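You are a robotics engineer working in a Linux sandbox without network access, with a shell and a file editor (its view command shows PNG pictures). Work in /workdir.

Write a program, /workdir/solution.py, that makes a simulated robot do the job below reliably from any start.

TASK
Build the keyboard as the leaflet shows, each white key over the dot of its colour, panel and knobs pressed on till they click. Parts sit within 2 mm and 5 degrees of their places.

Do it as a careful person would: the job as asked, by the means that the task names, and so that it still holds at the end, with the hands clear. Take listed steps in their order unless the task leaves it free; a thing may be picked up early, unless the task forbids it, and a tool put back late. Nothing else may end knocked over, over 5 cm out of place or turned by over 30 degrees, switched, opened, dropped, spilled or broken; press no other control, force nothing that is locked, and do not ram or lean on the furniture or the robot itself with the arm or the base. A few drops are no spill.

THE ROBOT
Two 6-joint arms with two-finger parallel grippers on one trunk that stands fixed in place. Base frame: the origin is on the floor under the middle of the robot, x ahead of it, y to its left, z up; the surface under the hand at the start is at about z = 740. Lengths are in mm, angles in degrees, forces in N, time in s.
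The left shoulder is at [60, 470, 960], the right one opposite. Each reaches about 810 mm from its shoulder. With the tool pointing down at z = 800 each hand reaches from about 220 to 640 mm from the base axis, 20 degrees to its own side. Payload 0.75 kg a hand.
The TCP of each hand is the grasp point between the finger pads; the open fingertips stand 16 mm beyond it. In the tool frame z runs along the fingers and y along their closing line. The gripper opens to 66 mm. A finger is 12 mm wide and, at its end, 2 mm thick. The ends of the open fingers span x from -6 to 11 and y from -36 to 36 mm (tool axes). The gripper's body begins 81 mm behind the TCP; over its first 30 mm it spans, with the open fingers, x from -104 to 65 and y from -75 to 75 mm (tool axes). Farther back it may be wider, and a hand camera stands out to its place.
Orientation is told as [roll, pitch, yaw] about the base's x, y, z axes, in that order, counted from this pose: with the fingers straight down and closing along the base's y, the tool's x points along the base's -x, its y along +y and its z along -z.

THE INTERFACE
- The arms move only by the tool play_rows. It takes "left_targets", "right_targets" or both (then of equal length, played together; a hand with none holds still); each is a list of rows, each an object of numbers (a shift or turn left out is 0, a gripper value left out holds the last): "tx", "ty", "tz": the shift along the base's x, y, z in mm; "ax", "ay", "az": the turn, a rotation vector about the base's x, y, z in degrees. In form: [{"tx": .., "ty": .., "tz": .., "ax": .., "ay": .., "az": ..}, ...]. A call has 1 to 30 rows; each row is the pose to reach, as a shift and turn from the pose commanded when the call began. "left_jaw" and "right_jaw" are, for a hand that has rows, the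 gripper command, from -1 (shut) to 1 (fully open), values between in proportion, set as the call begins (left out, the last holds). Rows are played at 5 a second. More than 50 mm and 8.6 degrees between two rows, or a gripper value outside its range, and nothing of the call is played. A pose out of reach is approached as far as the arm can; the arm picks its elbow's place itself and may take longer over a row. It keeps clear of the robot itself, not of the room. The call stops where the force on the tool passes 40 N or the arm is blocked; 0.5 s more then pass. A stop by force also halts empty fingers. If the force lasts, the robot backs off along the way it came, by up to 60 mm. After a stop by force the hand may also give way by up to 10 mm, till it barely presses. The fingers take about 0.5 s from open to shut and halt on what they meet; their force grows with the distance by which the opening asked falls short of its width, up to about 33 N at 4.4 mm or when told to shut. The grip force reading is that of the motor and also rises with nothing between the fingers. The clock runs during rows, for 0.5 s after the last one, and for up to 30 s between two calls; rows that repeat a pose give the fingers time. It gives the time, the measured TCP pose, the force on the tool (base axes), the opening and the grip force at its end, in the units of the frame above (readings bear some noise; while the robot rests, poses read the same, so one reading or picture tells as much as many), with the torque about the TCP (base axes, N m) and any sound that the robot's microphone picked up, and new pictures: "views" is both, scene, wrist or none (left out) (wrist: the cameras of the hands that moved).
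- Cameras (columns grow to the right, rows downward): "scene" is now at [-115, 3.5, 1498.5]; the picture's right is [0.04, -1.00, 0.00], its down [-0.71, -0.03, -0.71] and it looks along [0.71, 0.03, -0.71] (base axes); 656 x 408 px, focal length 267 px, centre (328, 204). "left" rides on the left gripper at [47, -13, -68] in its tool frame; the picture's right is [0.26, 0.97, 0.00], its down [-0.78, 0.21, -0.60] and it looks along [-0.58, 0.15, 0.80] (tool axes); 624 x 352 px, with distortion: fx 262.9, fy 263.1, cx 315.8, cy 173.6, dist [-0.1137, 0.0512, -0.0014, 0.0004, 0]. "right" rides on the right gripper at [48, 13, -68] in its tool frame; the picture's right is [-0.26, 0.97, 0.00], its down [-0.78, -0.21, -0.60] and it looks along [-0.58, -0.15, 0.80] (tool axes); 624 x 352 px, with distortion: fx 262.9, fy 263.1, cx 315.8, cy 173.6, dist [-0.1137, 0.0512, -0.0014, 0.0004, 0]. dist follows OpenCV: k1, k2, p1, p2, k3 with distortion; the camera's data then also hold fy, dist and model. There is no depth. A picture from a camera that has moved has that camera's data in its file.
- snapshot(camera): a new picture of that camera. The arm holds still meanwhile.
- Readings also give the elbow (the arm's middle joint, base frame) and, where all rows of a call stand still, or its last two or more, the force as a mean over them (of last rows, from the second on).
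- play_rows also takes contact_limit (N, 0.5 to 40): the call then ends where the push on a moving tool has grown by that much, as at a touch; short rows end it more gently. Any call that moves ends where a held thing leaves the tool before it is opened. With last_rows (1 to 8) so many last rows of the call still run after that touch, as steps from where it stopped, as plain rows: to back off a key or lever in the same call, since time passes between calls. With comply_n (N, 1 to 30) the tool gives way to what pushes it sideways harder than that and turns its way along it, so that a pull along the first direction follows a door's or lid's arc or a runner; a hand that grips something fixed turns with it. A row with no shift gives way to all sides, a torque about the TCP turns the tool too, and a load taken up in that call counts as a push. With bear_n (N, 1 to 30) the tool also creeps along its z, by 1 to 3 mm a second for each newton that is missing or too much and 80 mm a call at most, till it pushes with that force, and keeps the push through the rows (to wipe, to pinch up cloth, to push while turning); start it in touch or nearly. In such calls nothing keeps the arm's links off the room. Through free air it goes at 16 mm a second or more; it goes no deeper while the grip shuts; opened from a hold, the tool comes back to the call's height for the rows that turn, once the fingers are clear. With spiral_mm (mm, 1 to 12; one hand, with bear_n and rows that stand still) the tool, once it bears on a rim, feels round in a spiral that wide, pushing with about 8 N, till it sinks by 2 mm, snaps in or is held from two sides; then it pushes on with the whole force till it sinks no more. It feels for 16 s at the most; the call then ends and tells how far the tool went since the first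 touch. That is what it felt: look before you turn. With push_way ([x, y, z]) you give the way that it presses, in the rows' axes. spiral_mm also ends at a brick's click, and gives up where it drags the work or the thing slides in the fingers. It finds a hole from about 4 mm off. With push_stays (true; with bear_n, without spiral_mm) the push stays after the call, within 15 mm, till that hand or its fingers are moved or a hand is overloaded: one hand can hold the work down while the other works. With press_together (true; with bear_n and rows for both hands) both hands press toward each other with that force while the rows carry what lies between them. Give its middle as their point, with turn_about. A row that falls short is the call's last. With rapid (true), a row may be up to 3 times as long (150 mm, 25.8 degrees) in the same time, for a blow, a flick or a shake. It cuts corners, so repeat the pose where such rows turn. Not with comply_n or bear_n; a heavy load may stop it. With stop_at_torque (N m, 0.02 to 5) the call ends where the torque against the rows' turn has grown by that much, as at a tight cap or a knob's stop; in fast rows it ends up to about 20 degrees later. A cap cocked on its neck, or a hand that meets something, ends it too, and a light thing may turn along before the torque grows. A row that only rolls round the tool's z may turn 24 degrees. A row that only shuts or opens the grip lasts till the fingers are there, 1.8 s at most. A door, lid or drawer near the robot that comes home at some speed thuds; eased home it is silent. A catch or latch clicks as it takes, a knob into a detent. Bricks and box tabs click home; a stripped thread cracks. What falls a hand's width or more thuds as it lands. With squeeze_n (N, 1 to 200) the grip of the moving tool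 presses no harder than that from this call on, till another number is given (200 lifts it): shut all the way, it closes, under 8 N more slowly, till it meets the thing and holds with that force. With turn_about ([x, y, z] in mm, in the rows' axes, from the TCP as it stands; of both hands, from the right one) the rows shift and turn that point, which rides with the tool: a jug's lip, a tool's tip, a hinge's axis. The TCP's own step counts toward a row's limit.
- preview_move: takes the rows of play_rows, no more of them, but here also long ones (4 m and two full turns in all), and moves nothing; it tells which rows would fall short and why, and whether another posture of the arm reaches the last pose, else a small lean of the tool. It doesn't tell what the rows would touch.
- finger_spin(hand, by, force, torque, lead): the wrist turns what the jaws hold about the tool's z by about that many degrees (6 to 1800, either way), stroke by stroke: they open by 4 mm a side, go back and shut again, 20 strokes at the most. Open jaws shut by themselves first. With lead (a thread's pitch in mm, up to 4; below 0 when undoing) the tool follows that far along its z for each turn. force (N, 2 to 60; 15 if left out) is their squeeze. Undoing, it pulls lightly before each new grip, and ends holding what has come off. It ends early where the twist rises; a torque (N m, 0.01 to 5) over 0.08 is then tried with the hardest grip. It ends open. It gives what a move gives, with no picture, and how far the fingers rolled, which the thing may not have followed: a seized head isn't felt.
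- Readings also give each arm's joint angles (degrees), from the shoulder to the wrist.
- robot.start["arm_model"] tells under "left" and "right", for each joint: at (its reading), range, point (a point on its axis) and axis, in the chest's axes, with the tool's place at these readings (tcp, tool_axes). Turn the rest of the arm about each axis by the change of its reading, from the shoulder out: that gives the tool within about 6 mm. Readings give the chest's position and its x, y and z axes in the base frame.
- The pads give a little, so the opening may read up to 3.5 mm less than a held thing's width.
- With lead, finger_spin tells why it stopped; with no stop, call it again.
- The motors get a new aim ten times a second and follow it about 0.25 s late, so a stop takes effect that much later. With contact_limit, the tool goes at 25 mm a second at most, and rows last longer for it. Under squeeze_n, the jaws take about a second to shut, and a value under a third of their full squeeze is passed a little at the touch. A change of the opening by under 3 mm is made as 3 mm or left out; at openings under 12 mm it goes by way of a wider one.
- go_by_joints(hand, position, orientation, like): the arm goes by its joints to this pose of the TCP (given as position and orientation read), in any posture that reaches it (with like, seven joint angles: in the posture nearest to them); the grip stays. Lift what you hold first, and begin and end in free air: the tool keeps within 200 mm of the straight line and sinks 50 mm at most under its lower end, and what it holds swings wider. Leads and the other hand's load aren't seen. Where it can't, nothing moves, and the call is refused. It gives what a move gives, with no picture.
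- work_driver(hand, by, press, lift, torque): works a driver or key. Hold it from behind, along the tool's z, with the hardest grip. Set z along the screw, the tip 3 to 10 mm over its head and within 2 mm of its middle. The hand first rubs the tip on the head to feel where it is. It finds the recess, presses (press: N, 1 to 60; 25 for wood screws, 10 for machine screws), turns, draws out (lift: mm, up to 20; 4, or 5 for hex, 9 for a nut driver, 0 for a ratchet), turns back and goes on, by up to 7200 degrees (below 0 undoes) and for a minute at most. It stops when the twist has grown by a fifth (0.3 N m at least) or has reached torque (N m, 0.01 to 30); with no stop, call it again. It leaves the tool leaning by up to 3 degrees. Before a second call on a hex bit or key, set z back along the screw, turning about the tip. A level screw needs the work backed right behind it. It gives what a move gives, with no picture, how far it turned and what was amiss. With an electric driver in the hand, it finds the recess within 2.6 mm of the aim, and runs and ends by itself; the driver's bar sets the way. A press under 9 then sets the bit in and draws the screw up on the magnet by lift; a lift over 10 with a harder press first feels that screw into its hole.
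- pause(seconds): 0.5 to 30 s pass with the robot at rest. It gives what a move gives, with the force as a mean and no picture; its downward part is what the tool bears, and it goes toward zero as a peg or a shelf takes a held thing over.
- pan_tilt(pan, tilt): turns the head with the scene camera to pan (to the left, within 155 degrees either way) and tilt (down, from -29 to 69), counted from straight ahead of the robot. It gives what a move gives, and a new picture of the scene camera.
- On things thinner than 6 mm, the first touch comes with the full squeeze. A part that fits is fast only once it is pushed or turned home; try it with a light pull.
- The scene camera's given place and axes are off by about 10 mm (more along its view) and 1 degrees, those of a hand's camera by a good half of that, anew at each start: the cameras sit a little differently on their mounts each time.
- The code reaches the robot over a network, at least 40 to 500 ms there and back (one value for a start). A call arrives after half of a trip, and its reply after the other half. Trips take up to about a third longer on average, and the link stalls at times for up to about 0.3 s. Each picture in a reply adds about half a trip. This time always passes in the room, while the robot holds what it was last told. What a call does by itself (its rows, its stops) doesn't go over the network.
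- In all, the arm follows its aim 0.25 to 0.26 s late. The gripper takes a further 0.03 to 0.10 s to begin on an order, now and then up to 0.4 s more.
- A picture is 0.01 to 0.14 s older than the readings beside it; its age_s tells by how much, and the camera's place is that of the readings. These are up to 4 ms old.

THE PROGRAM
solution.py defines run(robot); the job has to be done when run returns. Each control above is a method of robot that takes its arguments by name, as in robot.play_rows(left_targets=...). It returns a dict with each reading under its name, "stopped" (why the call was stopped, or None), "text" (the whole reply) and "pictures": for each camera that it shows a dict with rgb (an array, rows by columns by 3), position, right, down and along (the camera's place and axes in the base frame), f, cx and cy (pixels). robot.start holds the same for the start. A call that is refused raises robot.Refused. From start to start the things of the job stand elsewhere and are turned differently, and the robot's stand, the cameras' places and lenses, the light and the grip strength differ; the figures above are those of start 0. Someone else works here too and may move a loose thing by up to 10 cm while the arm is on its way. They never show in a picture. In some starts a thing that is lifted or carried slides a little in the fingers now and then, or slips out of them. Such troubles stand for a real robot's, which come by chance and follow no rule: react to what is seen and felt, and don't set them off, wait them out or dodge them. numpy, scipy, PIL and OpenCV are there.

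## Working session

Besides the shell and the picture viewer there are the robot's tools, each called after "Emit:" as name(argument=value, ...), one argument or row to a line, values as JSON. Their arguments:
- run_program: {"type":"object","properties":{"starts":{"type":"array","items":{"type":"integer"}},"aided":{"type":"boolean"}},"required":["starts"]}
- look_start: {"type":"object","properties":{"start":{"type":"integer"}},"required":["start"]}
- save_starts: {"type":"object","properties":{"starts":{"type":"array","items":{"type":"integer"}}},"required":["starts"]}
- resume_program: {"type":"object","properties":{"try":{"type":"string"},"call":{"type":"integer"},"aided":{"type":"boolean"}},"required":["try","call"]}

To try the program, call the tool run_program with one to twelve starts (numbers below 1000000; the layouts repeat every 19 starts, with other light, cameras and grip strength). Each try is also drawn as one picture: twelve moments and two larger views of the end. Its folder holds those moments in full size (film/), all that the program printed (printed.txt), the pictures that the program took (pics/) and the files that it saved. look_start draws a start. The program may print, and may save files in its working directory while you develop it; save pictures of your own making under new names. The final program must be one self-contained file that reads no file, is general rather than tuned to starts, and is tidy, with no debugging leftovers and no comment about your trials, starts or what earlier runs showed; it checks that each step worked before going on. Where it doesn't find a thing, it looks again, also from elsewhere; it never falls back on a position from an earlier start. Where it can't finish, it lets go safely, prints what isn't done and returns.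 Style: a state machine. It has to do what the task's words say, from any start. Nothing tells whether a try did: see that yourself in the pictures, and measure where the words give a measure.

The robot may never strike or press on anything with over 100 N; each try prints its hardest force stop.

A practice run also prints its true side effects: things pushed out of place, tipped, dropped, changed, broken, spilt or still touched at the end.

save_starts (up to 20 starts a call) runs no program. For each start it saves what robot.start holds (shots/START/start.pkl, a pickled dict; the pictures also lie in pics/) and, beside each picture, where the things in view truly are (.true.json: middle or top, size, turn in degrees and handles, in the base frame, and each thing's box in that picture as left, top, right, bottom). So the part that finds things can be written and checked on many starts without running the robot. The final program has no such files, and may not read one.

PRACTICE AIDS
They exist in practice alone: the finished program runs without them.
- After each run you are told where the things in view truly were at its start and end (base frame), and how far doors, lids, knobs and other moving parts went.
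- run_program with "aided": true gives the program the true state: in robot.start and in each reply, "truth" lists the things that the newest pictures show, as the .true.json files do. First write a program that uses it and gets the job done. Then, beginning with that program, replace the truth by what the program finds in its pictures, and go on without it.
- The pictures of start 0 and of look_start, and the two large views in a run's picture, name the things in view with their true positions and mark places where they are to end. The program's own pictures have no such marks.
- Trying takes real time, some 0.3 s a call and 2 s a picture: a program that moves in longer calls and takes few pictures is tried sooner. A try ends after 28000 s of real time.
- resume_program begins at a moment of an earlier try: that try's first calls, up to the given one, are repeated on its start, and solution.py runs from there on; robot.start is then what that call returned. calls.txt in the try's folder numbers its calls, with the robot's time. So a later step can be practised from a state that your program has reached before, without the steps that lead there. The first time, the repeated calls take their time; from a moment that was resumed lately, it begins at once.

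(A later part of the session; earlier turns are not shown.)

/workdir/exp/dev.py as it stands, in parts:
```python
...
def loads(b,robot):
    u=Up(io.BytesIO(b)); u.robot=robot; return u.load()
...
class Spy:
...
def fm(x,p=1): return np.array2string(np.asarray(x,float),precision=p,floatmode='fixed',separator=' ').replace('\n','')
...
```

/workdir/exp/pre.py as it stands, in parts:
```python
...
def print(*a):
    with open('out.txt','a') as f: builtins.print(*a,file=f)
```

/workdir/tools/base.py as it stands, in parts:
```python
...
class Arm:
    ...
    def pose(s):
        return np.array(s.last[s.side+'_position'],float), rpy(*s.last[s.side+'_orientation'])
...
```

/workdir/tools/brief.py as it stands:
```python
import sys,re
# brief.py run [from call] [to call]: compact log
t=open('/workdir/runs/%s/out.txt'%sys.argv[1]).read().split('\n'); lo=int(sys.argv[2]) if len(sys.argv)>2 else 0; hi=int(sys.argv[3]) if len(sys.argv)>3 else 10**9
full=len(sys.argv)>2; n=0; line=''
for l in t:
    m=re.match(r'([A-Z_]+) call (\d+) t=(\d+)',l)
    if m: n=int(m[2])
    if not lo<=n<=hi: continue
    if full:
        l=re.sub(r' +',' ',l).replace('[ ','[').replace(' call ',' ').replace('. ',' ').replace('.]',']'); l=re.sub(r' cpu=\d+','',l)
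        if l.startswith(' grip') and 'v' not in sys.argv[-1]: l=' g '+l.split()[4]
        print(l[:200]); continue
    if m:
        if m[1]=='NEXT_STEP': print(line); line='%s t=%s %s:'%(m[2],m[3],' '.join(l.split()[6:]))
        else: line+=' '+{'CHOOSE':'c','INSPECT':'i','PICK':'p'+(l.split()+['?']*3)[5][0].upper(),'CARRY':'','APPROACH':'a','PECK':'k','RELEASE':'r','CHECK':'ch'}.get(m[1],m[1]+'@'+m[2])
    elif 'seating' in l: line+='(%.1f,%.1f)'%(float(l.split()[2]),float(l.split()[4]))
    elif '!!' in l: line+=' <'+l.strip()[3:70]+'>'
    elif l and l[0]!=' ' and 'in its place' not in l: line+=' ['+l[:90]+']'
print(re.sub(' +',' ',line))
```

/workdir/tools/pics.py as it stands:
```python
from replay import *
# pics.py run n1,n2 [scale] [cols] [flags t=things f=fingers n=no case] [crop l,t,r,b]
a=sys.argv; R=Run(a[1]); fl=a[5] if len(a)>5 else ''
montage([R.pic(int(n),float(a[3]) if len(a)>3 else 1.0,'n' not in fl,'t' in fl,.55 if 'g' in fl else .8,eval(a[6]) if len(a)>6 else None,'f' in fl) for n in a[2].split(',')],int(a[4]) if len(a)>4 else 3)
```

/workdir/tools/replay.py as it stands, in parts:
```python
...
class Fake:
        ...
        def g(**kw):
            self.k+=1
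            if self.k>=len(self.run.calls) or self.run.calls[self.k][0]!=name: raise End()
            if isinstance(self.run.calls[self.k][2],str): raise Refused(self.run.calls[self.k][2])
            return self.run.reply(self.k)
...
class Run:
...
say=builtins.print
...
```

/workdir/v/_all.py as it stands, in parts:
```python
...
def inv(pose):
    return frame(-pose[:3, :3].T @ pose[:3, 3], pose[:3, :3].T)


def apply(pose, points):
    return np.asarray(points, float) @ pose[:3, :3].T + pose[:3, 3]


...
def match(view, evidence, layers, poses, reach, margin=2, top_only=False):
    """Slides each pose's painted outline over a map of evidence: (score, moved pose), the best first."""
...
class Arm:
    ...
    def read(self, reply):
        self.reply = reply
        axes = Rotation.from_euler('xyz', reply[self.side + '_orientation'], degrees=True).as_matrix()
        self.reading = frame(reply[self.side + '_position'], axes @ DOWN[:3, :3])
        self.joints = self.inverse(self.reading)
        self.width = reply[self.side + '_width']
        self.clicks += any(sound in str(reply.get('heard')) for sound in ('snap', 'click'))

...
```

View /workdir/v/a.png

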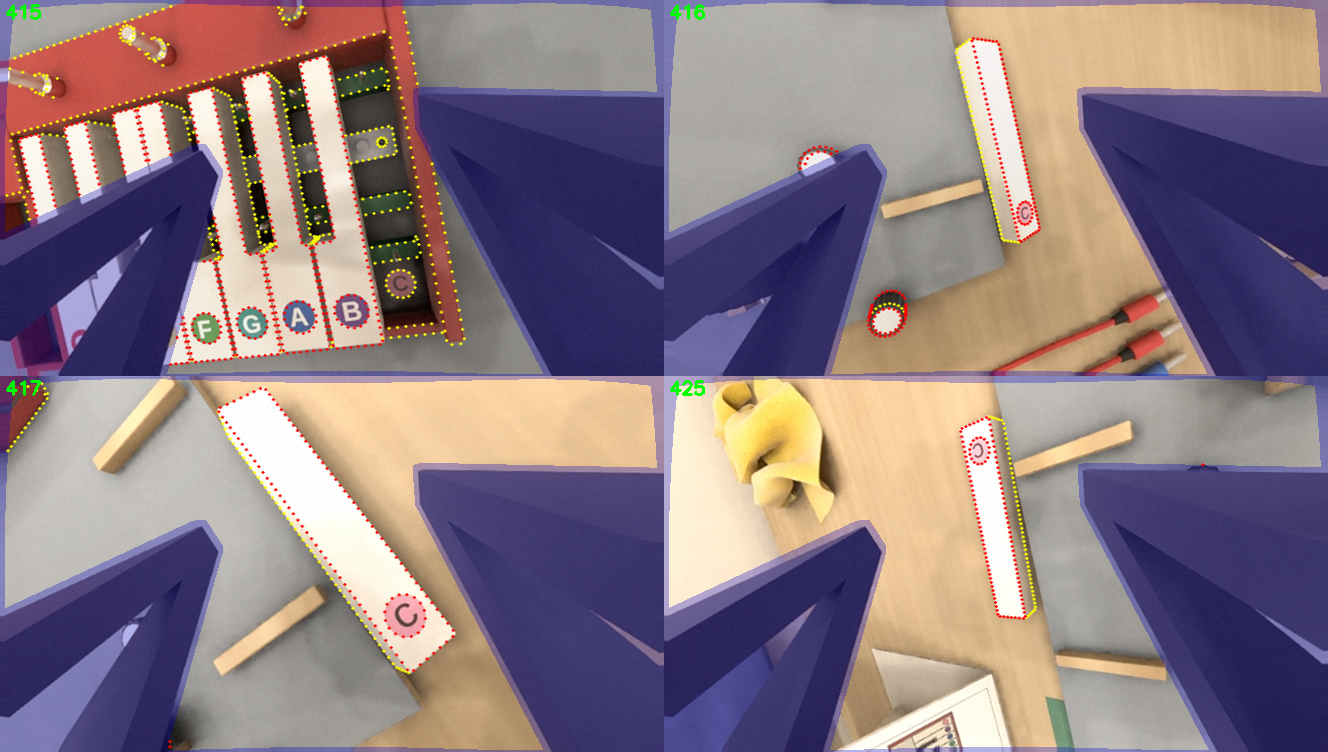

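```bash
cd /workdir/tools; cat > t1.py <<'E'
from replay import *
R=Run('026_start169')
for nme,n,blob in R.states:
    if nme=='pick' and n>=414:
        b=loads(blob,Spy(Fake(R,n))); g=b.grip; t=b.thing
        loc=inv(g['site'])@g['pose']
        e=Rotation.from_matrix(loc[:3,:3]).as_euler('XZY',degrees=True)
        tool=t.pose@g['pose']; ic=inv(b.bench.case)
        def tips(tool,w): return [apply(ic@tool,np.array([(9.1,s*w/2,16.2),(-0.6,s*w/2,16.2)])) for s in (1,-1)]
        r=R.calls[n+3][2]; a=b.arm; a.read(r)
        say(n,'tilt,yaw,lean',fm(e),'site',fm(g['site'][:3,3]),'open',round(g['opening']),'key',fm(apply(ic,t.middle)))
        say('   plan open',[fm(x[x[:,2].argmin()]) for x in tips(tool,g['opening'])],'shut',[fm(x[x[:,2].argmin()]) for x in tips(tool,22)])
        say('   real open',[fm(x[x[:,2].argmin()]) for x in tips(a.tool,g['opening'])], end='')
        a.read(R.calls[n+4][2]); say(' shut',[fm(x[x[:,2].argmin()]) for x in tips(a.tool,a.width)],a.width)
E
python3 t1.py
```

```text
417 tilt,yaw,lean [162.4  27.5  43.9] site [44.6  0.0  9.7] open 49 key [ 237.1 -265.5   -6.5]
   plan open ['[ 256.2 -263.4  -13.1]', '[ 213.2 -241.6   -7.4]'] shut ['[ 244.5 -257.4  -11.5]', '[ 224.9 -247.6   -9.0]']
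   real open ['[ 257.7 -264.1  -11.1]', '[ 214.8 -242.1   -5.6]'] shut ['[ 242.6 -255.7    6.8]', '[ 242.6 -255.7    6.8]'] 0.0
427 tilt,yaw,lean [-179.6   16.8   41.9] site [24.6  0.0 12.2] open 40 key [ 242.3 -258.6  -11.4]
   plan open ['[ 259.8 -272.6  -10.9]', '[ 221.9 -258.9  -10.5]'] shut ['[ 251.2 -269.5  -10.8]', '[ 230.5 -262.0  -10.6]']
   real open ['[ 262.2 -272.5   -9.1]', '[ 224.3 -259.0   -8.9]'] shut ['[ 257.5 -270.9   -7.4]', '[ 236.0 -263.3   -7.8]'] 22.8
435 tilt,yaw,lean [-180.0   16.1   35.0] site [29.3  0.0 12.3] open 40 key [ 235.3 -254.0  -11.5]
   plan open ['[ 253.4 -262.5  -10.6]', '[ 215.0 -251.4  -10.6]'] shut ['[ 244.8 -260.0  -10.6]', '[ 223.6 -253.9  -10.6]']
   real open ['[ 257.3 -261.6   -6.5]', '[ 219.0 -250.5   -7.0]'] shut ['[ 250.0 -258.9   -5.4]', '[ 227.8 -252.6   -5.8]'] 23.1
443 tilt,yaw,lean [-179.9   16.4   36.5] site [24.3  0.0 12.3] open 40 key [ 235.1 -251.3  -11.5]
   plan open ['[ 253.2 -264.8  -10.6]', '[ 214.8 -253.5  -10.6]'] shut ['[ 244.5 -262.3  -10.6]', '[ 223.4 -256.1  -10.6]']
   real open ['[ 255.5 -264.2   -8.9]', '[ 217.0 -253.0   -9.0]'] shut ['[ 252.3 -263.5   -5.7]', '[ 230.2 -257.1   -6.3]'] 23.0
451 tilt,yaw,lean [179.9  15.5  34.6] site [24.0  0.0 12.3] open 40 key [ 235.3 -250.1  -11.5]
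   plan open ['[ 253.4 -263.7  -10.5]', '[ 215.1 -253.1  -10.5]'] shut ['[ 244.8 -261.3  -10.5]', '[ 223.6 -255.5  -10.5]']
   real open ['[ 255.8 -262.9   -8.5]', '[ 217.5 -252.4   -9.0]'] shut ['[ 251.3 -262.1   -5.8]', '[ 229.1 -256.1   -6.5]'] 23.0
459 tilt,yaw,lean [180.0  15.9  36.2] site [26.9  0.0 12.3] open 40 key [ 235.1 -248.6  -11.5]
   plan open ['[ 253.2 -259.4  -10.5]', '[ 214.8 -248.5  -10.5]'] shut ['[ 244.6 -257.0  -10.5]', '[ 223.4 -250.9  -10.5]']
   real open ['[ 255.2 -259.7   -8.9]', '[ 216.8 -248.9   -9.2]'] shut ['[ 251.2 -258.1   -3.9]', '[ 229.6 -252.0   -4.4]'] 22.4
467 tilt,yaw,lean [-179.9   17.6   33.0] site [ 8.0  0.0 12.3] open 41 key [ 236.0 -246.2  -11.6]
   plan open ['[ 254.1 -276.6  -10.6]', '[ 215.5 -264.4  -10.5]'] shut ['[ 245.3 -273.8  -10.6]', '[ 224.3 -267.2  -10.5]']
   real open ['[ 255.9 -277.3   -8.6]', '[ 217.3 -265.0   -8.8]'] shut ['[ 251.5 -277.4   -4.5]', '[ 230.4 -270.7   -5.1]'] 22.1
475 tilt,yaw,lean [-180.0   16.5   38.4] site [24.0  0.0 12.3] open 40 key [ 235.1 -243.3  -11.5]
   plan open ['[ 253.3 -257.1  -10.6]', '[ 214.8 -245.6  -10.5]'] shut ['[ 244.6 -254.5  -10.6]', '[ 223.5 -248.2  -10.5]']
   real open ['[ 255.6 -256.5   -8.9]', '[ 217.1 -245.2   -9.0]'] shut ['[ 251.4 -255.1   -3.9]', '[ 229.9 -248.7   -4.3]'] 22.4
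484 tilt,yaw,lean [-179.9   15.8   30.6] site [24.0  0.0 12.3] open 40 key [ 235.2 -241.2  -11.5]
   plan open ['[ 253.2 -255.1  -10.6]', '[ 214.9 -244.2  -10.5]'] shut ['[ 244.6 -252.6  -10.6]', '[ 223.5 -246.6  -10.5]']
   real open ['[ 253.3 -253.2   -9.0]', '[ 215.0 -242.5   -9.1]'] shut ['[ 251.1 -253.1   -8.1]', '[ 228.1 -247.0   -8.9]'] 23.8
```

```bash
cd /workdir/tools; python3 pics.py 026_start169 206,207,255,256 1.0 2 n; cat ../src/30_views.py
```

```text
# ---------------------------------------------------------------- pictures and model fitting

GLARE, GLARE_SPREAD = 0.2, 0.5


class View:
    """An undistorted picture, its camera's pose and the pixels that the fingers leave free."""

    def __init__(self, picture, pose):
        self.pose, self.f = pose, picture['f']
        rgb = picture['rgb'].astype(np.float32)
        height, width = rgb.shape[:2]
        self.centre = np.array([picture['cx'], picture['cy']], float)
        self.free = np.ones((height, width), np.uint8)
        if 'dist' in picture:
            lens = np.array([[self.f, 0, picture['cx']], [0, picture['fy'], picture['cy']], [0, 0, 1]])
            self.centre += (20, 12)
            plain = np.array([[self.f, 0, self.centre[0]], [0, self.f, self.centre[1]], [0, 0, 1]])
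            maps = cv2.initUndistortRectifyMap(lens, np.array(picture['dist'], float), None, plain,
                                               (width + 40, height + 24), cv2.CV_32FC1)
            rgb = cv2.remap(rgb, *maps, cv2.INTER_CUBIC, borderMode=cv2.BORDER_REPLICATE)
            self.free = cv2.remap(self.free, *maps, cv2.INTER_NEAREST)
        self.rgb = rgb
        self.free = cv2.erode(self.free, np.ones((5, 5), np.uint8), borderValue=0)
        self.inside = self.free.copy()

    def project(self, points):
        local = apply(inv(self.pose), points)
        return self.f * local[..., :2] / np.maximum(local[..., 2:], 4.0) + self.centre

    def ground(self, pixels, height):
        """Where the rays through these pixels meet a level plane."""
        pixels = np.asarray(pixels, float)
        rays = ((pixels - self.centre) / self.f) @ self.pose[:3, :2].T + self.pose[:3, 2]
        return self.pose[:3, 3] + rays * (height - self.pose[2, 3]) / np.minimum(rays[..., 2:], -0.05)

    def is_free(self, pixels):
        column, row = np.round(pixels).astype(int).T
        return self.free[np.clip(row, 0, len(self.free) - 1), np.clip(column, 0, self.free.shape[1] - 1)] > 0

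    def colours(self, pixels):
        pixels = pixels.astype(np.float32)
        return cv2.remap(self.rgb, pixels[..., 0], pixels[..., 1], cv2.INTER_CUBIC, borderMode=cv2.BORDER_REPLICATE)

    def paint(self, canvas, shape, pose, value=1, origin=(0, 0), top_only=False):
        for solid in shape.solids:
            corners = solid.corners
            if top_only:
                face = np.argmax(solid.normals @ pose[2, :3])
                corners = corners[corners @ solid.normals[face] > solid.offsets[face] - 0.1]
            fill_hull(canvas, self.project(apply(pose, corners)) - origin, value)
        return canvas

    def visible(self, shape, pose, blockers=()):
        """The shape's edge samples in sight, and for each the way in space toward its brighter side."""
        eye = apply(inv(pose), self.pose[:3, 3])
        rows = shape.samples
        pixels = self.project(apply(pose, rows[:, :3]))
        rays = eye - rows[:, :3]
        rays /= norm(rays)[:, None]
        facing = np.stack([(rows[:, 6:9] * rays).sum(1), (rows[:, 9:12] * rays).sum(1)], 1)
        outline = facing.min(1) <= 0
        keep = np.where(rows[:, 12] > 0, outline & (facing.max(1) > 0), facing.max(1) > 0.12)
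        keep &= self.is_free(pixels) & (np.abs((rows[:, 3:6] * rays).sum(1)) < 0.97)
        rows, facing, outline = rows[keep], facing[keep], outline[keep]
        keep = np.ones(len(rows), bool)
        for other, other_pose in [(shape, pose), *blockers]:
            into = inv(other_pose) @ pose
            if other.solids and len(rows):
                keep &= ~other.hides(apply(into, rows[:, :3]), apply(into, eye))
        rows, facing, outline = rows[keep], facing[keep], outline[keep]
        first, second = rows[:, 6:9], rows[:, 9:12]
        brighter = np.zeros((len(rows), 3))
        if shape.tone < 0:
            brighter = (first + second) * (outline | (facing.min(1) < 0.12))[:, None]
        elif shape.tone > 0:
            up = pose[2, :3]
            for top, side, seen in ((first, second, facing[:, 0]), (second, first, facing[:, 1])):
                brighter -= side * ((top @ up > 0.8) & (side @ up < 0.5) & (seen > 0))[:, None]
        marks = (first == second).all(1)
        brighter[marks] = shape.tone * np.cross(rows[:, 3:6], first)[marks]
        return rows[:, :3], rows[:, 3:6], brighter

    def edges(self, shape, pose, window, blockers=()):
        """Looks for the shape's edges within a window: points, pixels found, normals, and weights with polarities."""
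        points, tangents, brighter = self.visible(shape, pose, blockers)
        if not len(points):
            return points, np.zeros((0, 2)), np.zeros((0, 2)), np.zeros(0)
        pixels = self.project(apply(pose, points))
        along = self.project(apply(pose, points + 0.2 * tangents)) - pixels
        along /= norm(along)[:, None] + 1e-9
        across = along[:, ::-1] * (-1, 1)
        polarity = np.sign(((self.project(apply(pose, points + 0.2 * brighter)) - pixels) * across).sum(1))
        polarity *= norm(brighter) > 0
        steps = np.arange(-window - 1.5, window + 1.51, 0.5)
        track = pixels[:, None] + steps[:, None] * across[:, None]
        profile = sum(self.colours(track + k * along[:, None]) for k in (-1, 0, 1)) / 3
        slope, light_slope = (np.where(polarity[:, None] == 0, norm(change), polarity[:, None] * change.sum(2) / 3 ** 0.5)
                              for change in (level[:, 2:] - level[:, :-2] for level in (profile, profile ** 2)))
        steps, index = steps[1:-1], np.arange(len(points))
        peak = slope[:, 2:-2] * (slope[:, 2:-2] >= np.maximum(slope[:, 1:-3], slope[:, 3:-1]))
        best = np.argmax(peak * np.exp(-0.5 * (steps[2:-2] / window) ** 2), 1)
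        weight = np.clip((peak[index, best] - 5) / 15, 0, 1)
        best += 1 + np.argmax([light_slope[index, best + k] for k in (1, 2, 3)], 0)
        before, top, after = (light_slope[index, best + k] for k in (-1, 0, 1))
        offset = steps[best] + np.clip(0.25 * (before - after) / np.minimum(before - 2 * top + after, -1e-6), -0.4, 0.4)
        worth = np.where((polarity == 0) & (shape.tone != 0), 0.3, 1)
        return points, pixels + (offset + GLARE * polarity)[:, None] * across, across, np.c_[weight * worth, worth, polarity]


def fill_hull(canvas, pixels, value):
    hull = cv2.convexHull(np.round(np.clip(pixels, -3e3, 3e3) * 16).astype(np.int32))
    cv2.fillConvexPoly(canvas, hull, value, cv2.LINE_8, 4)


class Fit:
    """A shape's pose fitted to the edges in some views, held loosely to a guess.

    Each sight is (view, shape, blockers). `spread` gives the guess's uncertainty in the shape's own frame.
    `share` is the part of the expected edges that was found in place and `count` their number; `ends` is
    that part among the edges that fix the shape lengthwise or sideways, whichever is less.
    """

    def __init__(self, sights, guess, spread, windows=(6, 4, 2.5, 2), start=None):
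        self.pose = guess if start is None else start
        self.share, self.count, self.ends, self.information = 0.0, 0, 0.0, np.zeros((7, 7))
        hold, self.glare = 1 / np.r_[spread, GLARE_SPREAD] ** 2, 0.0
        for window in windows:
            found = [(view, *view.edges(shape, self.pose, window, blockers)) for view, shape, blockers in sights]
            found = [item for item in found if len(item[1])]
            if not found:
                return
            weight, worth, polarity = np.concatenate([item[4] for item in found]).T
            for _ in range(4):
                error, slopes = (np.concatenate(part) for part in zip(*(self.misfit(*item[:4]) for item in found)))
                error, slopes = error - self.glare * polarity, np.c_[slopes, -polarity]
                trust = weight / (1 + (3 * error / window) ** 2) * 16 / window ** 2
                self.information = slopes.T @ (slopes * trust[:, None])
                pull = slopes.T @ (trust * error) + hold * np.r_[untwist(inv(guess) @ self.pose), self.glare]
                step = np.linalg.solve(self.information + np.diag(hold), pull)
                self.pose, self.glare = self.pose @ twist(-step), self.glare - step[6]
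        weight = weight * np.exp(-0.5 * (error / 0.7) ** 2)
        bearing = slopes[:, :2] ** 2 / (slopes[:, :3] ** 2).sum(1, keepdims=True)
        self.count = weight.sum()
        self.share, self.ends = self.count / worth.sum(), (weight @ bearing / (worth @ bearing + 0.5)).min()

    @property
    def merit(self):
        return self.share * (self.ends + 0.5) * self.count ** 0.3

    def misfit(self, view, points, pixels, across):
        into = inv(view.pose) @ self.pose
        local = apply(into, points)
        depth = np.maximum(local[:, 2:], 4.0)
        flat = local[:, :2] / depth
        error = ((view.f * flat + view.centre - pixels) * across).sum(1)
        slope = (view.f / depth * np.c_[across, -(across * flat).sum(1)]) @ into[:3, :3]
        return error, np.c_[slope, np.radians(np.cross(points, slope))]


def match(view, evidence, layers, poses, reach, margin=2, top_only=False):
    """Slides each pose's painted outline over a map of evidence: (score, moved pose), the best first."""
    results, shape = [], layers[0][0]
    for pose in poses:
        pixels = view.project(apply(pose, shape.corners))
        low, high = np.floor(pixels.min(0)).astype(int) - margin, np.ceil(pixels.max(0)).astype(int) + margin
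        if (high - low).max() > 900:
            continue
        stamp = np.zeros((high - low)[::-1], np.float32)
        for layer, value in layers:
            view.paint(stamp, layer, pose, value, low, top_only)
        window = cv2.warpAffine(evidence, np.float32([[1, 0, reach - low[0]], [0, 1, reach - low[1]]]),
                                tuple(int(n) for n in high - low + 2 * reach), flags=cv2.INTER_NEAREST)
        _, score, _, place = cv2.minMaxLoc(cv2.matchTemplate(window, stamp, cv2.TM_CCORR))
        middle = apply(pose, shape.middle)
        moved = view.ground(view.project(middle) + np.array(place) - reach, middle[2])
        results.append((score, shift(*(moved - middle)) @ pose))
    return sorted(results, key=lambda result: -result[0])


def best_fit(sights, guess, spread, scatter, tries, windows=(5, 3, 2, 2)):
    """The best of several fits that begin scattered about the guess."""
    random, middle = np.random.default_rng(0), shift(*sights[0][1].middle)
    starts = [guess @ middle @ twist(random.normal(size=6) * scatter * bool(k)) @ inv(middle) for k in range(tries)]
    return max((Fit(sights, guess, spread, windows, start) for start in starts), key=lambda fit: fit.merit)
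```

View /workdir/v/a.png

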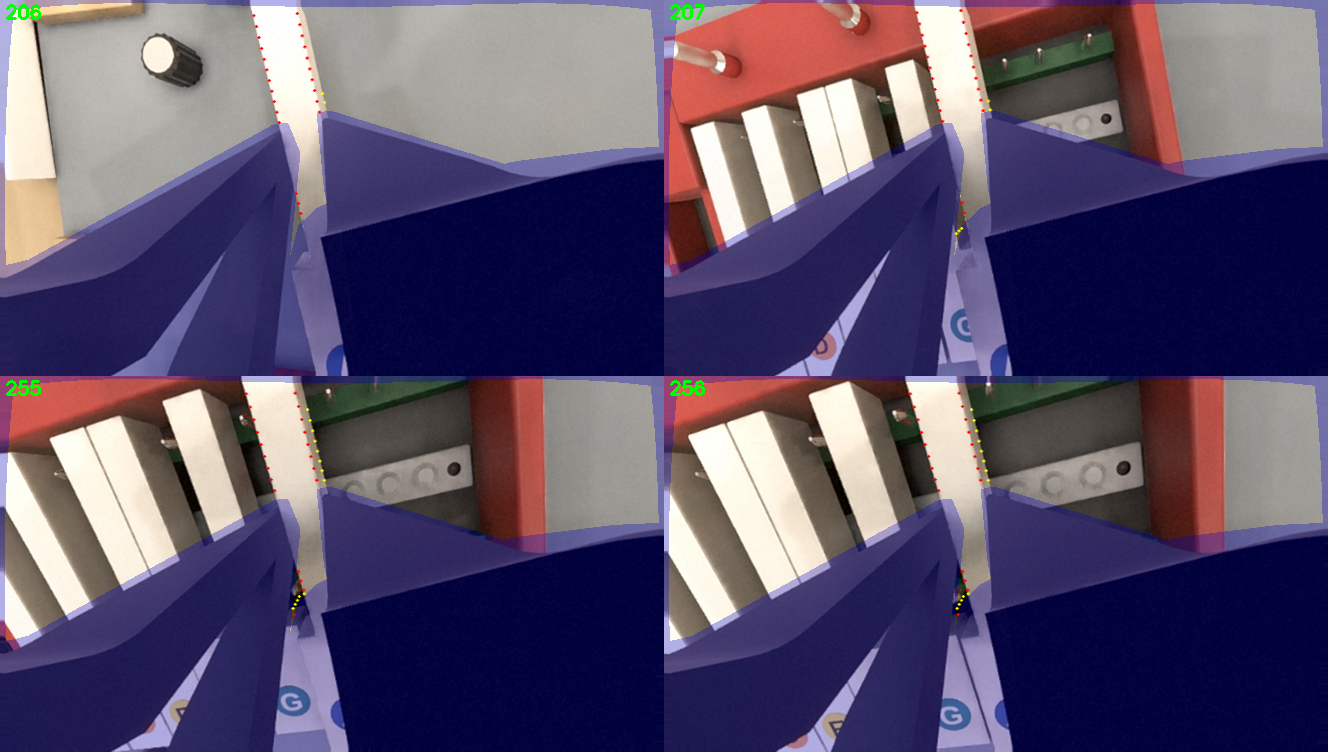

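```bash
cd /workdir; cat tools/slides.py | head -30; python3 - <<'E'
import glob,re
for d in sorted(glob.glob('runs/02[3-6]_*')):
    L=open(d+'/out.txt').read().split('\n'); step=''; out=[]
    for i,l in enumerate(L):
        m=re.match(r'([A-Z_]+) call (\d+) t=\d+ cpu=\d+ (\w+) (.*)',l)
        if m: step=m[4]; st=m[1]
        m=re.match(r'\s+held (\d+) share ([\d.]+) change \[(.*)\]',l)
        if m:
            c=[float(x) for x in m[3].split()]
            if abs(c[0])>3 or abs(c[2])>2 or abs(c[4])>4:
                nxt=next((x for x in L[i+1:] if 'seating' in x or x.startswith('STAGE') or x.startswith('HAND') or x.startswith('LOST')),'')
                out.append('%s %s %s %s sh%s %s -> %s'%(d[5:],m[1],step,st,m[2],c,' '.join(nxt.split()[:5])))
    print('\n'.join(o for o in out if 'start169' not in o or 'blue' not in o)) if out else None
E
```

```text
import sys,re,glob,numpy as np
for d in sorted(sum((glob.glob('/workdir/runs/%s_*'%k) for k in sys.argv[1].split(',')),[])):
    st=''; out=[]
    for l in open(d+'/out.txt'):
        m=re.match(r'([A-Z_]+) call \d+ t=\d+ cpu=\d+ (\w+) (.*)',l)
        if m: st=m[1][:4]+':'+m[3].replace(' key','').replace(' ','')[:6]
        m=re.match(r'\s+held (\d+) share (\S+) change \[(.*)\]',l)
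        if m:
            v=np.array(m[3].split(),float)
            if np.abs(v[:3]).max()>float(sys.argv[2]): out.append('%s@%s s%s(%.0f,%.0f|%.0f)'%(st,m[1],m[2][1:],v[0],v[2],v[4]))
    print(d[-12:],' '.join(out))
023_start11 58 black key 1 PICK sh0.55 [0.3, 0.3, 1.8, 0.2, -4.3, 1.1] -> seating aside 0.67 rise 7.07
023_start11 59 black key 1 APPROACH sh0.51 [-0.5, -0.4, -1.9, 0.2, 4.5, -1.0] -> seating aside 0.67 rise 7.07
023_start4 67 black key 1 PICK sh0.61 [-3.1, 0.1, 2.2, -0.8, 1.2, 2.2] -> HAND_OVER call 67 t=279 cpu=57
024_start11 59 black key 1 PICK sh0.86 [0.7, 0.0, 2.2, -0.2, 0.8, -0.5] -> STAGE call 59 t=245 cpu=39
025_start134 132 green key APPROACH sh0.70 [0.7, -0.8, 4.9, 0.2, -11.1, -0.3] -> STAGE call 132 t=421 cpu=44
025_start134 321 black key 3 PECK sh0.75 [0.2, 0.2, 2.1, 0.0, -1.9, 0.2] -> seating aside 0.76 rise 6.24
025_start134 334 black key 4 APPROACH sh0.85 [-0.4, -0.7, 4.7, -0.3, 2.1, 0.4] -> seating aside 3.78 rise 18.40
025_start134 338 black key 4 PECK sh0.76 [-0.2, 0.7, -4.2, 0.1, -5.8, -1.1] -> seating aside 3.78 rise 18.40
025_start134 347 black key 4 PECK sh0.80 [2.2, -0.4, 2.9, 0.0, -0.3, 0.3] -> seating aside 1.85 rise 9.91
025_start134 379 black key 5 PECK sh0.61 [-0.0, -0.0, 1.4, -0.0, -5.7, -1.0] -> seating aside 1.63 rise 6.50
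025_start134 404 wheel PICK sh0.91 [-1.7, 0.2, -1.3, -0.0, -6.1, -0.2] -> seating aside 0.34 rise 3.93
025_start135 356 black key 5 PECK sh0.69 [-0.1, -0.3, 1.6, -0.3, -5.5, -0.9] -> seating aside 1.00 rise 6.45
025_start136 152 teal key PICK sh0.89 [1.7, 0.9, 3.6, -0.2, -1.6, 0.4] -> STAGE call 152 t=465 cpu=49
025_start136 273 black key 1 PICK sh0.84 [-1.3, 0.5, 2.1, -0.7, 1.3, 1.1] -> STAGE call 273 t=788 cpu=65
025_start136 304 black key 2 PICK sh0.76 [0.6, 0.4, 3.1, 0.5, 0.7, 0.2] -> seating aside 3.95 rise 18.01
025_start136 305 black key 2 APPROACH sh0.75 [-0.2, -0.2, -2.1, -0.1, 0.2, -0.1] -> seating aside 3.95 rise 18.01
025_start136 369 black key 4 PECK sh0.60 [0.3, -0.3, 0.0, 0.1, -7.2, -0.5] -> seating aside 1.50 rise 5.77
025_start136 440 wheel PECK sh0.53 [-1.5, -0.0, 2.1, 0.0, -7.4, 0.3] -> seating aside 0.95 rise 6.79
025_start136 468 panel APPROACH sh0.80 [0.4, -0.0, -2.2, -0.2, 0.1, 0.4] -> seating aside 1.09 rise 14.17
025_start140 269 black key 1 PECK sh0.62 [-0.1, -0.3, 1.3, -0.0, -4.8, -0.2] -> seating aside 0.47 rise 7.77
025_start140 287 black key 2 PECK sh0.73 [-0.6, -0.2, 1.6, 0.2, -4.5, -0.7] -> seating aside 1.04 rise 6.61
025_start140 347 black key 5 PICK sh0.69 [1.1, -0.4, -1.1, -1.0, 4.1, -0.4] -> STAGE call 347 t=974 cpu=92
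025_start140 364 black key 5 PECK sh0.81 [-0.4, -0.5, 3.2, 0.1, -0.4, 0.1] -> seating aside 1.13 rise 12.54
025_start140 372 black key 5 PECK sh0.77 [0.1, -0.1, 1.0, 0.3, -4.2, -0.4] -> seating aside 1.22 rise 11.29
025_start140 384 black key 5 PECK sh0.65 [0.4, 1.0, -2.9, 0.0, -1.2, 0.9] -> seating aside 0.78 rise 5.06
025_start143 227 purple key PICK sh0.93 [2.7, 0.8, 3.5, -0.2, -2.4, 0.6] -> STAGE call 227 t=647 cpu=59
025_start143 357 black key 3 PECK sh0.61 [-0.0, 0.0, 1.1, -0.1, -4.1, 0.1] -> seating aside 0.41 rise 7.18
025_start143 464 panel PICK sh0.97 [-9.6, 0.2, -0.3, 1.1, -0.4, 0.0] -> STAGE call 464 t=1278 cpu=101
025_start143 532 knob 2 PECK sh0.71 [0.3, -0.1, -0.5, 0.0, 4.9, 0.0] -> seating aside 2.99 rise 8.22
025_start144 308 black key 2 PECK sh0.76 [0.8, -0.2, 3.6, 0.1, 0.5, -0.2] -> seating aside 0.65 rise 6.00
025_start144 404 black key 5 PECK sh0.72 [0.1, -0.2, 1.7, -0.0, -4.2, -0.5] -> seating aside 0.89 rise 6.02
025_start148 198 purple key APPROACH sh0.69 [-2.8, 0.0, 1.4, -0.1, -5.4, -1.7] -> seating aside 1.08 rise 11.34
025_start148 330 black key 5 APPROACH sh0.73 [0.3, 0.0, -0.6, 0.2, 4.2, 0.6] -> seating aside 0.98 rise 8.55
025_start148 335 black key 5 PECK sh0.77 [-0.1, -0.2, 1.1, 0.2, -4.1, -0.7] -> seating aside 1.46 rise 5.77
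025_start148 345 wheel PICK sh0.67 [-1.5, -0.2, 0.8, 0.0, -6.3, 0.1] -> STAGE call 345 t=975 cpu=77
025_start148 359 wheel PICK sh0.81 [1.5, 0.2, -1.2, -0.0, 5.5, 0.0] -> seating aside 17.93 rise 25.93
025_start148 363 wheel PECK sh0.52 [-20.3, -0.2, 1.1, -0.0, -1.2, 0.4] -> seating aside 17.93 rise 25.93
025_start149 377 wheel PICK sh0.80 [0.9, 0.2, -1.1, 0.0, 4.6, 0.3] -> seating aside 0.99 rise 3.00
025_start149 378 wheel APPROACH sh0.45 [-1.4, 0.2, 1.0, -0.0, -4.6, 0.5] -> seating aside 0.99 rise 3.00
025_start149 381 wheel PECK sh0.48 [0.5, -0.1, -2.4, 0.0, 2.4, -0.7] -> seating aside 0.99 rise 3.00
026_start152 330 black key 4 PECK sh0.72 [-0.1, 0.6, -2.1, -0.5, 2.4, 0.8] -> seating aside 0.47 rise 1.71
026_start157 324 black key 3 PECK sh0.66 [-2.7, -0.0, 0.1, 0.1, -5.3, -0.3] -> seating aside 2.49 rise 4.71
026_start157 337 black key 4 PICK sh0.80 [0.0, -0.2, 2.2, -0.5, 1.7, 0.8] -> STAGE call 337 t=943 cpu=82
026_start157 530 knob 3 PECK sh0.76 [0.1, 0.1, -2.4, -0.0, 4.3, 0.0] -> seating aside 2.98 rise 6.11
026_start158 395 black key 5 APPROACH sh0.87 [-0.6, -0.5, 2.5, 0.2, 1.0, 0.2] -> seating aside 1.30 rise 7.59
026_start158 398 black key 5 PECK sh0.65 [0.6, 0.2, -1.0, -0.2, -7.1, -1.5] -> seating aside 1.30 rise 7.59
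026_start160 326 black key 5 PECK sh0.56 [0.5, 0.0, 2.7, 0.1, -2.6, -1.0] -> seating aside 1.42 rise 5.88
026_start160 401 knob 1 PECK sh0.82 [-0.2, 0.0, -0.2, -0.0, 4.7, 0.0] -> seating aside 1.47 rise 8.50
026_start161 315 black key 1 PECK sh0.50 [0.3, -0.1, 1.2, -0.0, -4.1, -0.5] -> seating aside 0.32 rise 5.10
026_start161 398 black key 4 PICK sh0.71 [-0.3, 0.4, 2.1, 0.1, -0.1, -0.2] -> STAGE call 398 t=1150 cpu=111
026_start161 412 black key 4 PICK sh0.60 [-0.4, -0.1, 1.1, -0.2, -7.6, -1.3] -> seating aside 2.94 rise 16.17
026_start161 413 black key 4 APPROACH sh0.78 [1.0, -0.3, 1.8, 0.2, 6.0, 0.9] -> seating aside 2.94 rise 16.17
026_start161 417 black key 4 PECK sh0.76 [-1.2, 0.5, -3.1, -0.3, 0.2, -0.0] -> seating aside 2.94 rise 16.17
026_start161 505 panel PICK sh0.58 [-11.0, -0.2, -0.6, -1.4, -0.2, 1.6] -> STAGE call 505 t=1436 cpu=133
026_start164 336 black key 4 PECK sh0.79 [-2.2, -0.3, 1.9, -0.2, -7.4, -0.9] -> seating aside 1.52 rise 13.81
026_start164 340 black key 4 PECK sh0.80 [2.1, 0.3, -1.8, 0.2, 5.2, 0.7] -> seating aside 3.32 rise 20.65
026_start164 376 black key 5 PECK sh0.77 [0.3, -0.1, 0.5, -0.0, 4.4, 0.2] -> seating aside 0.87 rise 14.69
026_start164 420 wheel PICK sh0.81 [-1.1, 0.2, -1.4, 0.0, -4.2, -0.0] -> seating aside 1.39 rise 5.38
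026_start164 571 knob 3 PECK sh0.80 [0.3, 0.1, -1.4, -0.0, 4.8, 0.0] -> seating aside 2.49 rise 7.90
026_start165 444 black key 5 APPROACH sh0.81 [-0.5, -0.8, 2.9, 0.3, 1.6, 0.4] -> seating aside 0.65 rise 8.42
026_start165 476 panel PICK sh0.77 [-7.3, -0.1, 0.3, 0.3, 0.0, 0.4] -> STAGE call 476 t=1337 cpu=126
026_start166 376 black key 5 PECK sh0.72 [0.4, 0.3, -1.0, 0.3, -4.5, -0.6] -> seating aside 0.57 rise 8.91
026_start166 388 wheel PICK sh0.72 [-0.7, 0.1, 2.2, 0.0, -1.2, -1.4] -> STAGE call 388 t=1046 cpu=107
026_start166 402 wheel PICK sh0.82 [-2.0, 0.2, -1.9, 0.0, -4.7, 0.1] -> seating aside 0.92 rise 3.51
026_start166 433 panel APPROACH sh0.86 [0.1, 0.0, -0.4, -0.1, 6.3, 0.6] -> seating aside 1.56 rise 18.74
026_start169 386 purple key PECK sh0.99 [10.0, -0.1, 0.3, 0.0, 0.7, 0.1] -> seating aside 9.86 rise 9.37
026_start169 406 purple key PECK sh0.97 [-13.2, 0.2, -0.8, 0.0, -1.0, -0.4] -> seating aside 14.35 rise 11.21
026_start170 53 contact strip APPROACH sh0.68 [-0.1, -0.0, -2.2, 0.0, 0.1, -0.4] -> seating aside 0.70 rise 6.21
026_start170 92 orange key APPROACH sh0.75 [-0.1, -0.1, 0.0, -0.0, -4.3, 0.1] -> seating aside 2.29 rise 16.40
026_start170 145 yellow key APPROACH sh0.82 [-0.1, -0.1, 0.1, 0.0, -4.8, -0.0] -> seating aside 1.58 rise 15.31
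026_start170 553 knob 3 PICK sh0.87 [0.1, -0.0, -0.7, -0.0, 4.2, -0.3] -> STAGE call 553 t=1572 cpu=139
```

```bash
cd /workdir; python3 tools/brief.py 026_start158 505 612 v | grep -av "observe\|^ grip\|CARRY\|INSPECT" | cut -c1-175 | head -90
```

```text
CHECK 509 t=1353 right knob 2
 case 510 0.72 [-0.43 -0.21 0.54 -0.26 0.22 -0.05]
 seating aside 0.72 rise -1.36 [0.51 0.17 -1.36 1.08 1.52 -0.00]
 seating aside 0.72 rise -1.36 [0.51 0.17 -1.36 1.08 1.52 -0.00]
 seated 510 True 0.90 n53 x1.03
DONE 510 t=1355 right knob 2
knob 2 is in its place
NEXT_STEP 510 t=1355 right knob 3
CHOOSE 510 t=1355 right knob 3
 -> right knob [229 -313 -8 71 68 67] cost 0.3 fit inf site [0.0 1.8 7.8] lean 1 open 32
 measure 511 512 True [0.92 0.82] knob [0.2 -2.1 1.4 -0.5 0.2 -0.0] at [231.6 -311.4 -9.8 70.8 67.2 67.0]
 -> right knob [232 -311 -10 71 67 67] cost 0.3 fit inf site [0.0 1.8 7.8] lean 1 open 32
PICK 512 t=1366 right knob 3
 sink 515 drop 11.0 lag -0.3 miss [-1.52 0.03 -0.30] [-0.2 0.3 -0.2] q [1 61 48 3 73 7] F [-3.7, 0.8, 2.1]
 held 517 share 0.92 change [-0.1 0.1 -0.3 0.0 0.1 -0.1]
STAGE 517 t=1378 right knob 3
 sink 523 drop 26.0 lag -0.1 miss [-0.41 0.68 -0.05] [-0.0 0.0 -0.3] q [63 55 56 3 69 -10] F [-0.9, -1.8, 9.3]
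CHOOSE 525 t=1397 right knob 3
 -> left knob [-92 158 -1 15 119 119] cost 0.0 fit inf site [0.0 1.8 7.8] lean 12 open 32
 measure 528 529 True [0.78 0.72] knob [-0.1 0.7 -0.9 0.9 0.9 0.0] at [-90.4 160.5 -0.8 15.0 119.5 119.1]
 -> left knob [-90 161 -1 15 119 119] cost 0.0 fit inf site [0.0 1.8 7.8] lean 12 open 32
PICK 529 t=1417 left knob 3
 sink 532 drop 11.0 lag -1.0 miss [-0.32 0.13 -0.99] [-0.1 0.2 -0.1] q [56 38 92 16 42 123] F [0.2, 0.2, 1.6]
 held 534 share 0.89 change [0.5 0.1 -0.7 0.0 3.3 -0.0]
STAGE 534 t=1429 left knob 3
 sink 537 drop 26.0 lag -0.3 miss [-1.48 4.26 -0.30] [-0.5 -0.6 0.1] q [57 39 89 11 47 127] F [-3.6, 6.1, 5.3]
CHOOSE 539 t=1440 left knob 3
 -> left knob [-92 158 -1 15 119 119] cost 0.0 fit inf site [0.0 1.8 7.8] lean 12 open 32
 measure 540 541 True [0.84 0.81] knob [-0.8 0.1 0.7 -2.4 1.5 -0.0] at [-93.3 163.6 -0.8 15.6 119.1 118.8]
 -> left knob [-93 164 -1 16 119 119] cost 0.0 fit inf site [0.0 1.8 7.8] lean 12 open 32
PICK 541 t=1452 left knob 3
 sink 544 drop 11.0 lag -1.6 miss [-0.27 1.28 -1.60] [-0.2 -0.2 0.0] q [56 38 93 15 42 122] F [-0.3, 1.0, 2.7]
 held 546 share 0.87 change [-0.2 0.0 -1.2 0.0 3.7 0.2]
STAGE 546 t=1464 left knob 3
 sink 549 drop 26.0 lag -0.8 miss [-1.42 0.31 -0.84] [-0.2 0.0 0.5] q [58 40 89 11 47 127] F [-1.2, 0.7, 4.6]
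CHOOSE 551 t=1475 left knob 3
 -> left knob [-92 158 -1 15 119 119] cost 0.0 fit inf site [0.0 1.8 7.8] lean 12 open 32
 measure 552 553 True [0.91 0.82] knob [-0.9 0.3 0.6 -1.7 1.2 -0.0] at [-93.0 159.3 -0.8 15.7 119.0 118.7]
 -> left knob [-93 159 -1 16 119 119] cost 0.0 fit inf site [0.0 1.8 7.8] lean 12 open 32
PICK 553 t=1486 left knob 3
 sink 556 drop 11.0 lag -1.0 miss [-0.96 -0.38 -1.03] [-0.1 0.2 0.1] q [57 38 92 16 42 122] F [0.9, 0.9, 2.8]
 held 558 share 0.86 change [-0.2 0.1 -0.4 0.0 2.8 -0.1]
STAGE 558 t=1498 left knob 3
 sink 561 drop 26.0 lag -0.0 miss [-2.30 -0.20 -0.02] [-0.2 -0.1 -0.0] q [58 39 89 12 46 127] F [-0.4, 0.9, 4.9]
CHOOSE 563 t=1509 left knob 3
 -> left knob [-92 158 -1 15 119 119] cost 0.0 fit inf site [0.0 1.8 7.8] lean 12 open 32
 measure 564 565 True [0.84 0.71] knob [-0.6 0.1 -0.2 -2.2 1.2 -0.0] at [-94.2 158.3 -0.8 15.5 119.2 118.8]
 -> left knob [-94 158 -1 16 119 119] cost 0.0 fit inf site [0.0 1.8 7.8] lean 12 open 32
PICK 565 t=1520 left knob 3
 sink 569 drop 11.0 lag -1.0 miss [-1.83 0.51 -1.03] [-0.2 0.0 0.1] q [57 38 92 16 42 123] F [-2.3, 1.8, 2.5]
 held 571 share 0.88 change [0.3 0.1 1.2 0.0 2.4 0.3]
STAGE 571 t=1534 left knob 3
 sink 575 drop 26.0 lag -0.1 miss [0.46 -1.03 -0.13] [-0.1 -0.0 0.1] q [57 40 89 12 46 126] F [0.0, 1.5, 4.5]
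CHOOSE 577 t=1548 left knob 3
 -> left knob [-92 158 -1 15 119 119] cost 0.0 fit inf site [0.0 1.8 7.8] lean 12 open 32
 measure 578 579 True [0.91 0.69] knob [-0.2 0.4 0.2 -1.3 0.2 -0.0] at [-93.1 158.1 -0.8 15.2 119.3 119.0]
 -> left knob [-93 158 -1 15 119 119] cost 0.0 fit inf site [0.0 1.8 7.8] lean 12 open 32
PICK 579 t=1558 left knob 3
 sink 582 drop 11.0 lag 1.3 miss [-1.37 -1.96 1.34] [-0.2 -0.1 0.3] q [57 38 91 15 43 124] F [-1.1, 1.7, 2.8]
 held 584 share 0.81 change [-0.2 0.0 0.2 0.0 0.1 0.1]
STAGE 584 t=1570 left knob 3
 sink 587 drop 26.0 lag -0.1 miss [-0.81 -0.85 -0.10] [-0.4 -0.1 0.5] q [57 39 90 15 44 123] F [-2.7, 3.3, 5.9]
CHOOSE 589 t=1581 left knob 3
 -> left knob [-92 158 -1 15 119 119] cost 0.0 fit inf site [0.0 1.8 7.8] lean 12 open 32
 measure 590 591 True [0.88 0.71] knob [-0.4 0.2 0.1 -1.9 1.4 -0.0] at [-92.7 157.6 -0.8 15.6 119.1 118.7]
 -> left knob [-93 158 -1 16 119 119] cost 0.0 fit inf site [0.0 1.8 7.8] lean 12 open 32
PICK 591 t=1592 left knob 3
 sink 594 drop 11.0 lag -0.8 miss [-2.44 0.05 -0.84] [-0.2 -0.1 -0.0] q [57 38 91 15 43 123] F [-0.6, 1.1, 2.5]
 held 596 share 0.80 change [-0.2 0.1 0.4 0.0 0.3 1.0]
STAGE 596 t=1604 left knob 3
 sink 599 drop 26.0 lag -0.7 miss [-0.48 0.18 -0.71] [-0.0 0.1 -0.1] q [57 39 91 15 43 122] F [0.7, -0.3, 1.5]
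CHOOSE 601 t=1615 left knob 3
 -> left knob [-92 158 -1 15 119 119] cost 0.0 fit inf site [0.0 1.8 7.8] lean 12 open 32
 measure 602 603 True [0.92 0.84] knob [-0.5 0.3 -0.3 -1.1 1.0 -0.0] at [-94.0 158.0 -0.8 14.0 119.9 119.7]
 -> left knob [-94 158 -1 14 120 120] cost 0.0 fit inf site [0.0 1.8 7.8] lean 12 open 32
PICK 603 t=1626 left knob 3
 sink 606 drop 11.0 lag -0.2 miss [-1.84 0.45 -0.23] [-0.2 -0.1 0.2] q [57 38 92 15 42 125] F [0.5, -0.2, 1.8]
 held 608 share 0.83 change [0.2 0.1 0.4 0.0 0.1 0.8]
STAGE 608 t=1638 left knob 3
 sink 613 drop 26.0 lag 0.0 miss [-0.34 1.01 0.02] [0.1 -0.1 0.2] q [65 59 71 -61 75 127] F [-3.3, 7.1, 4.3]
```

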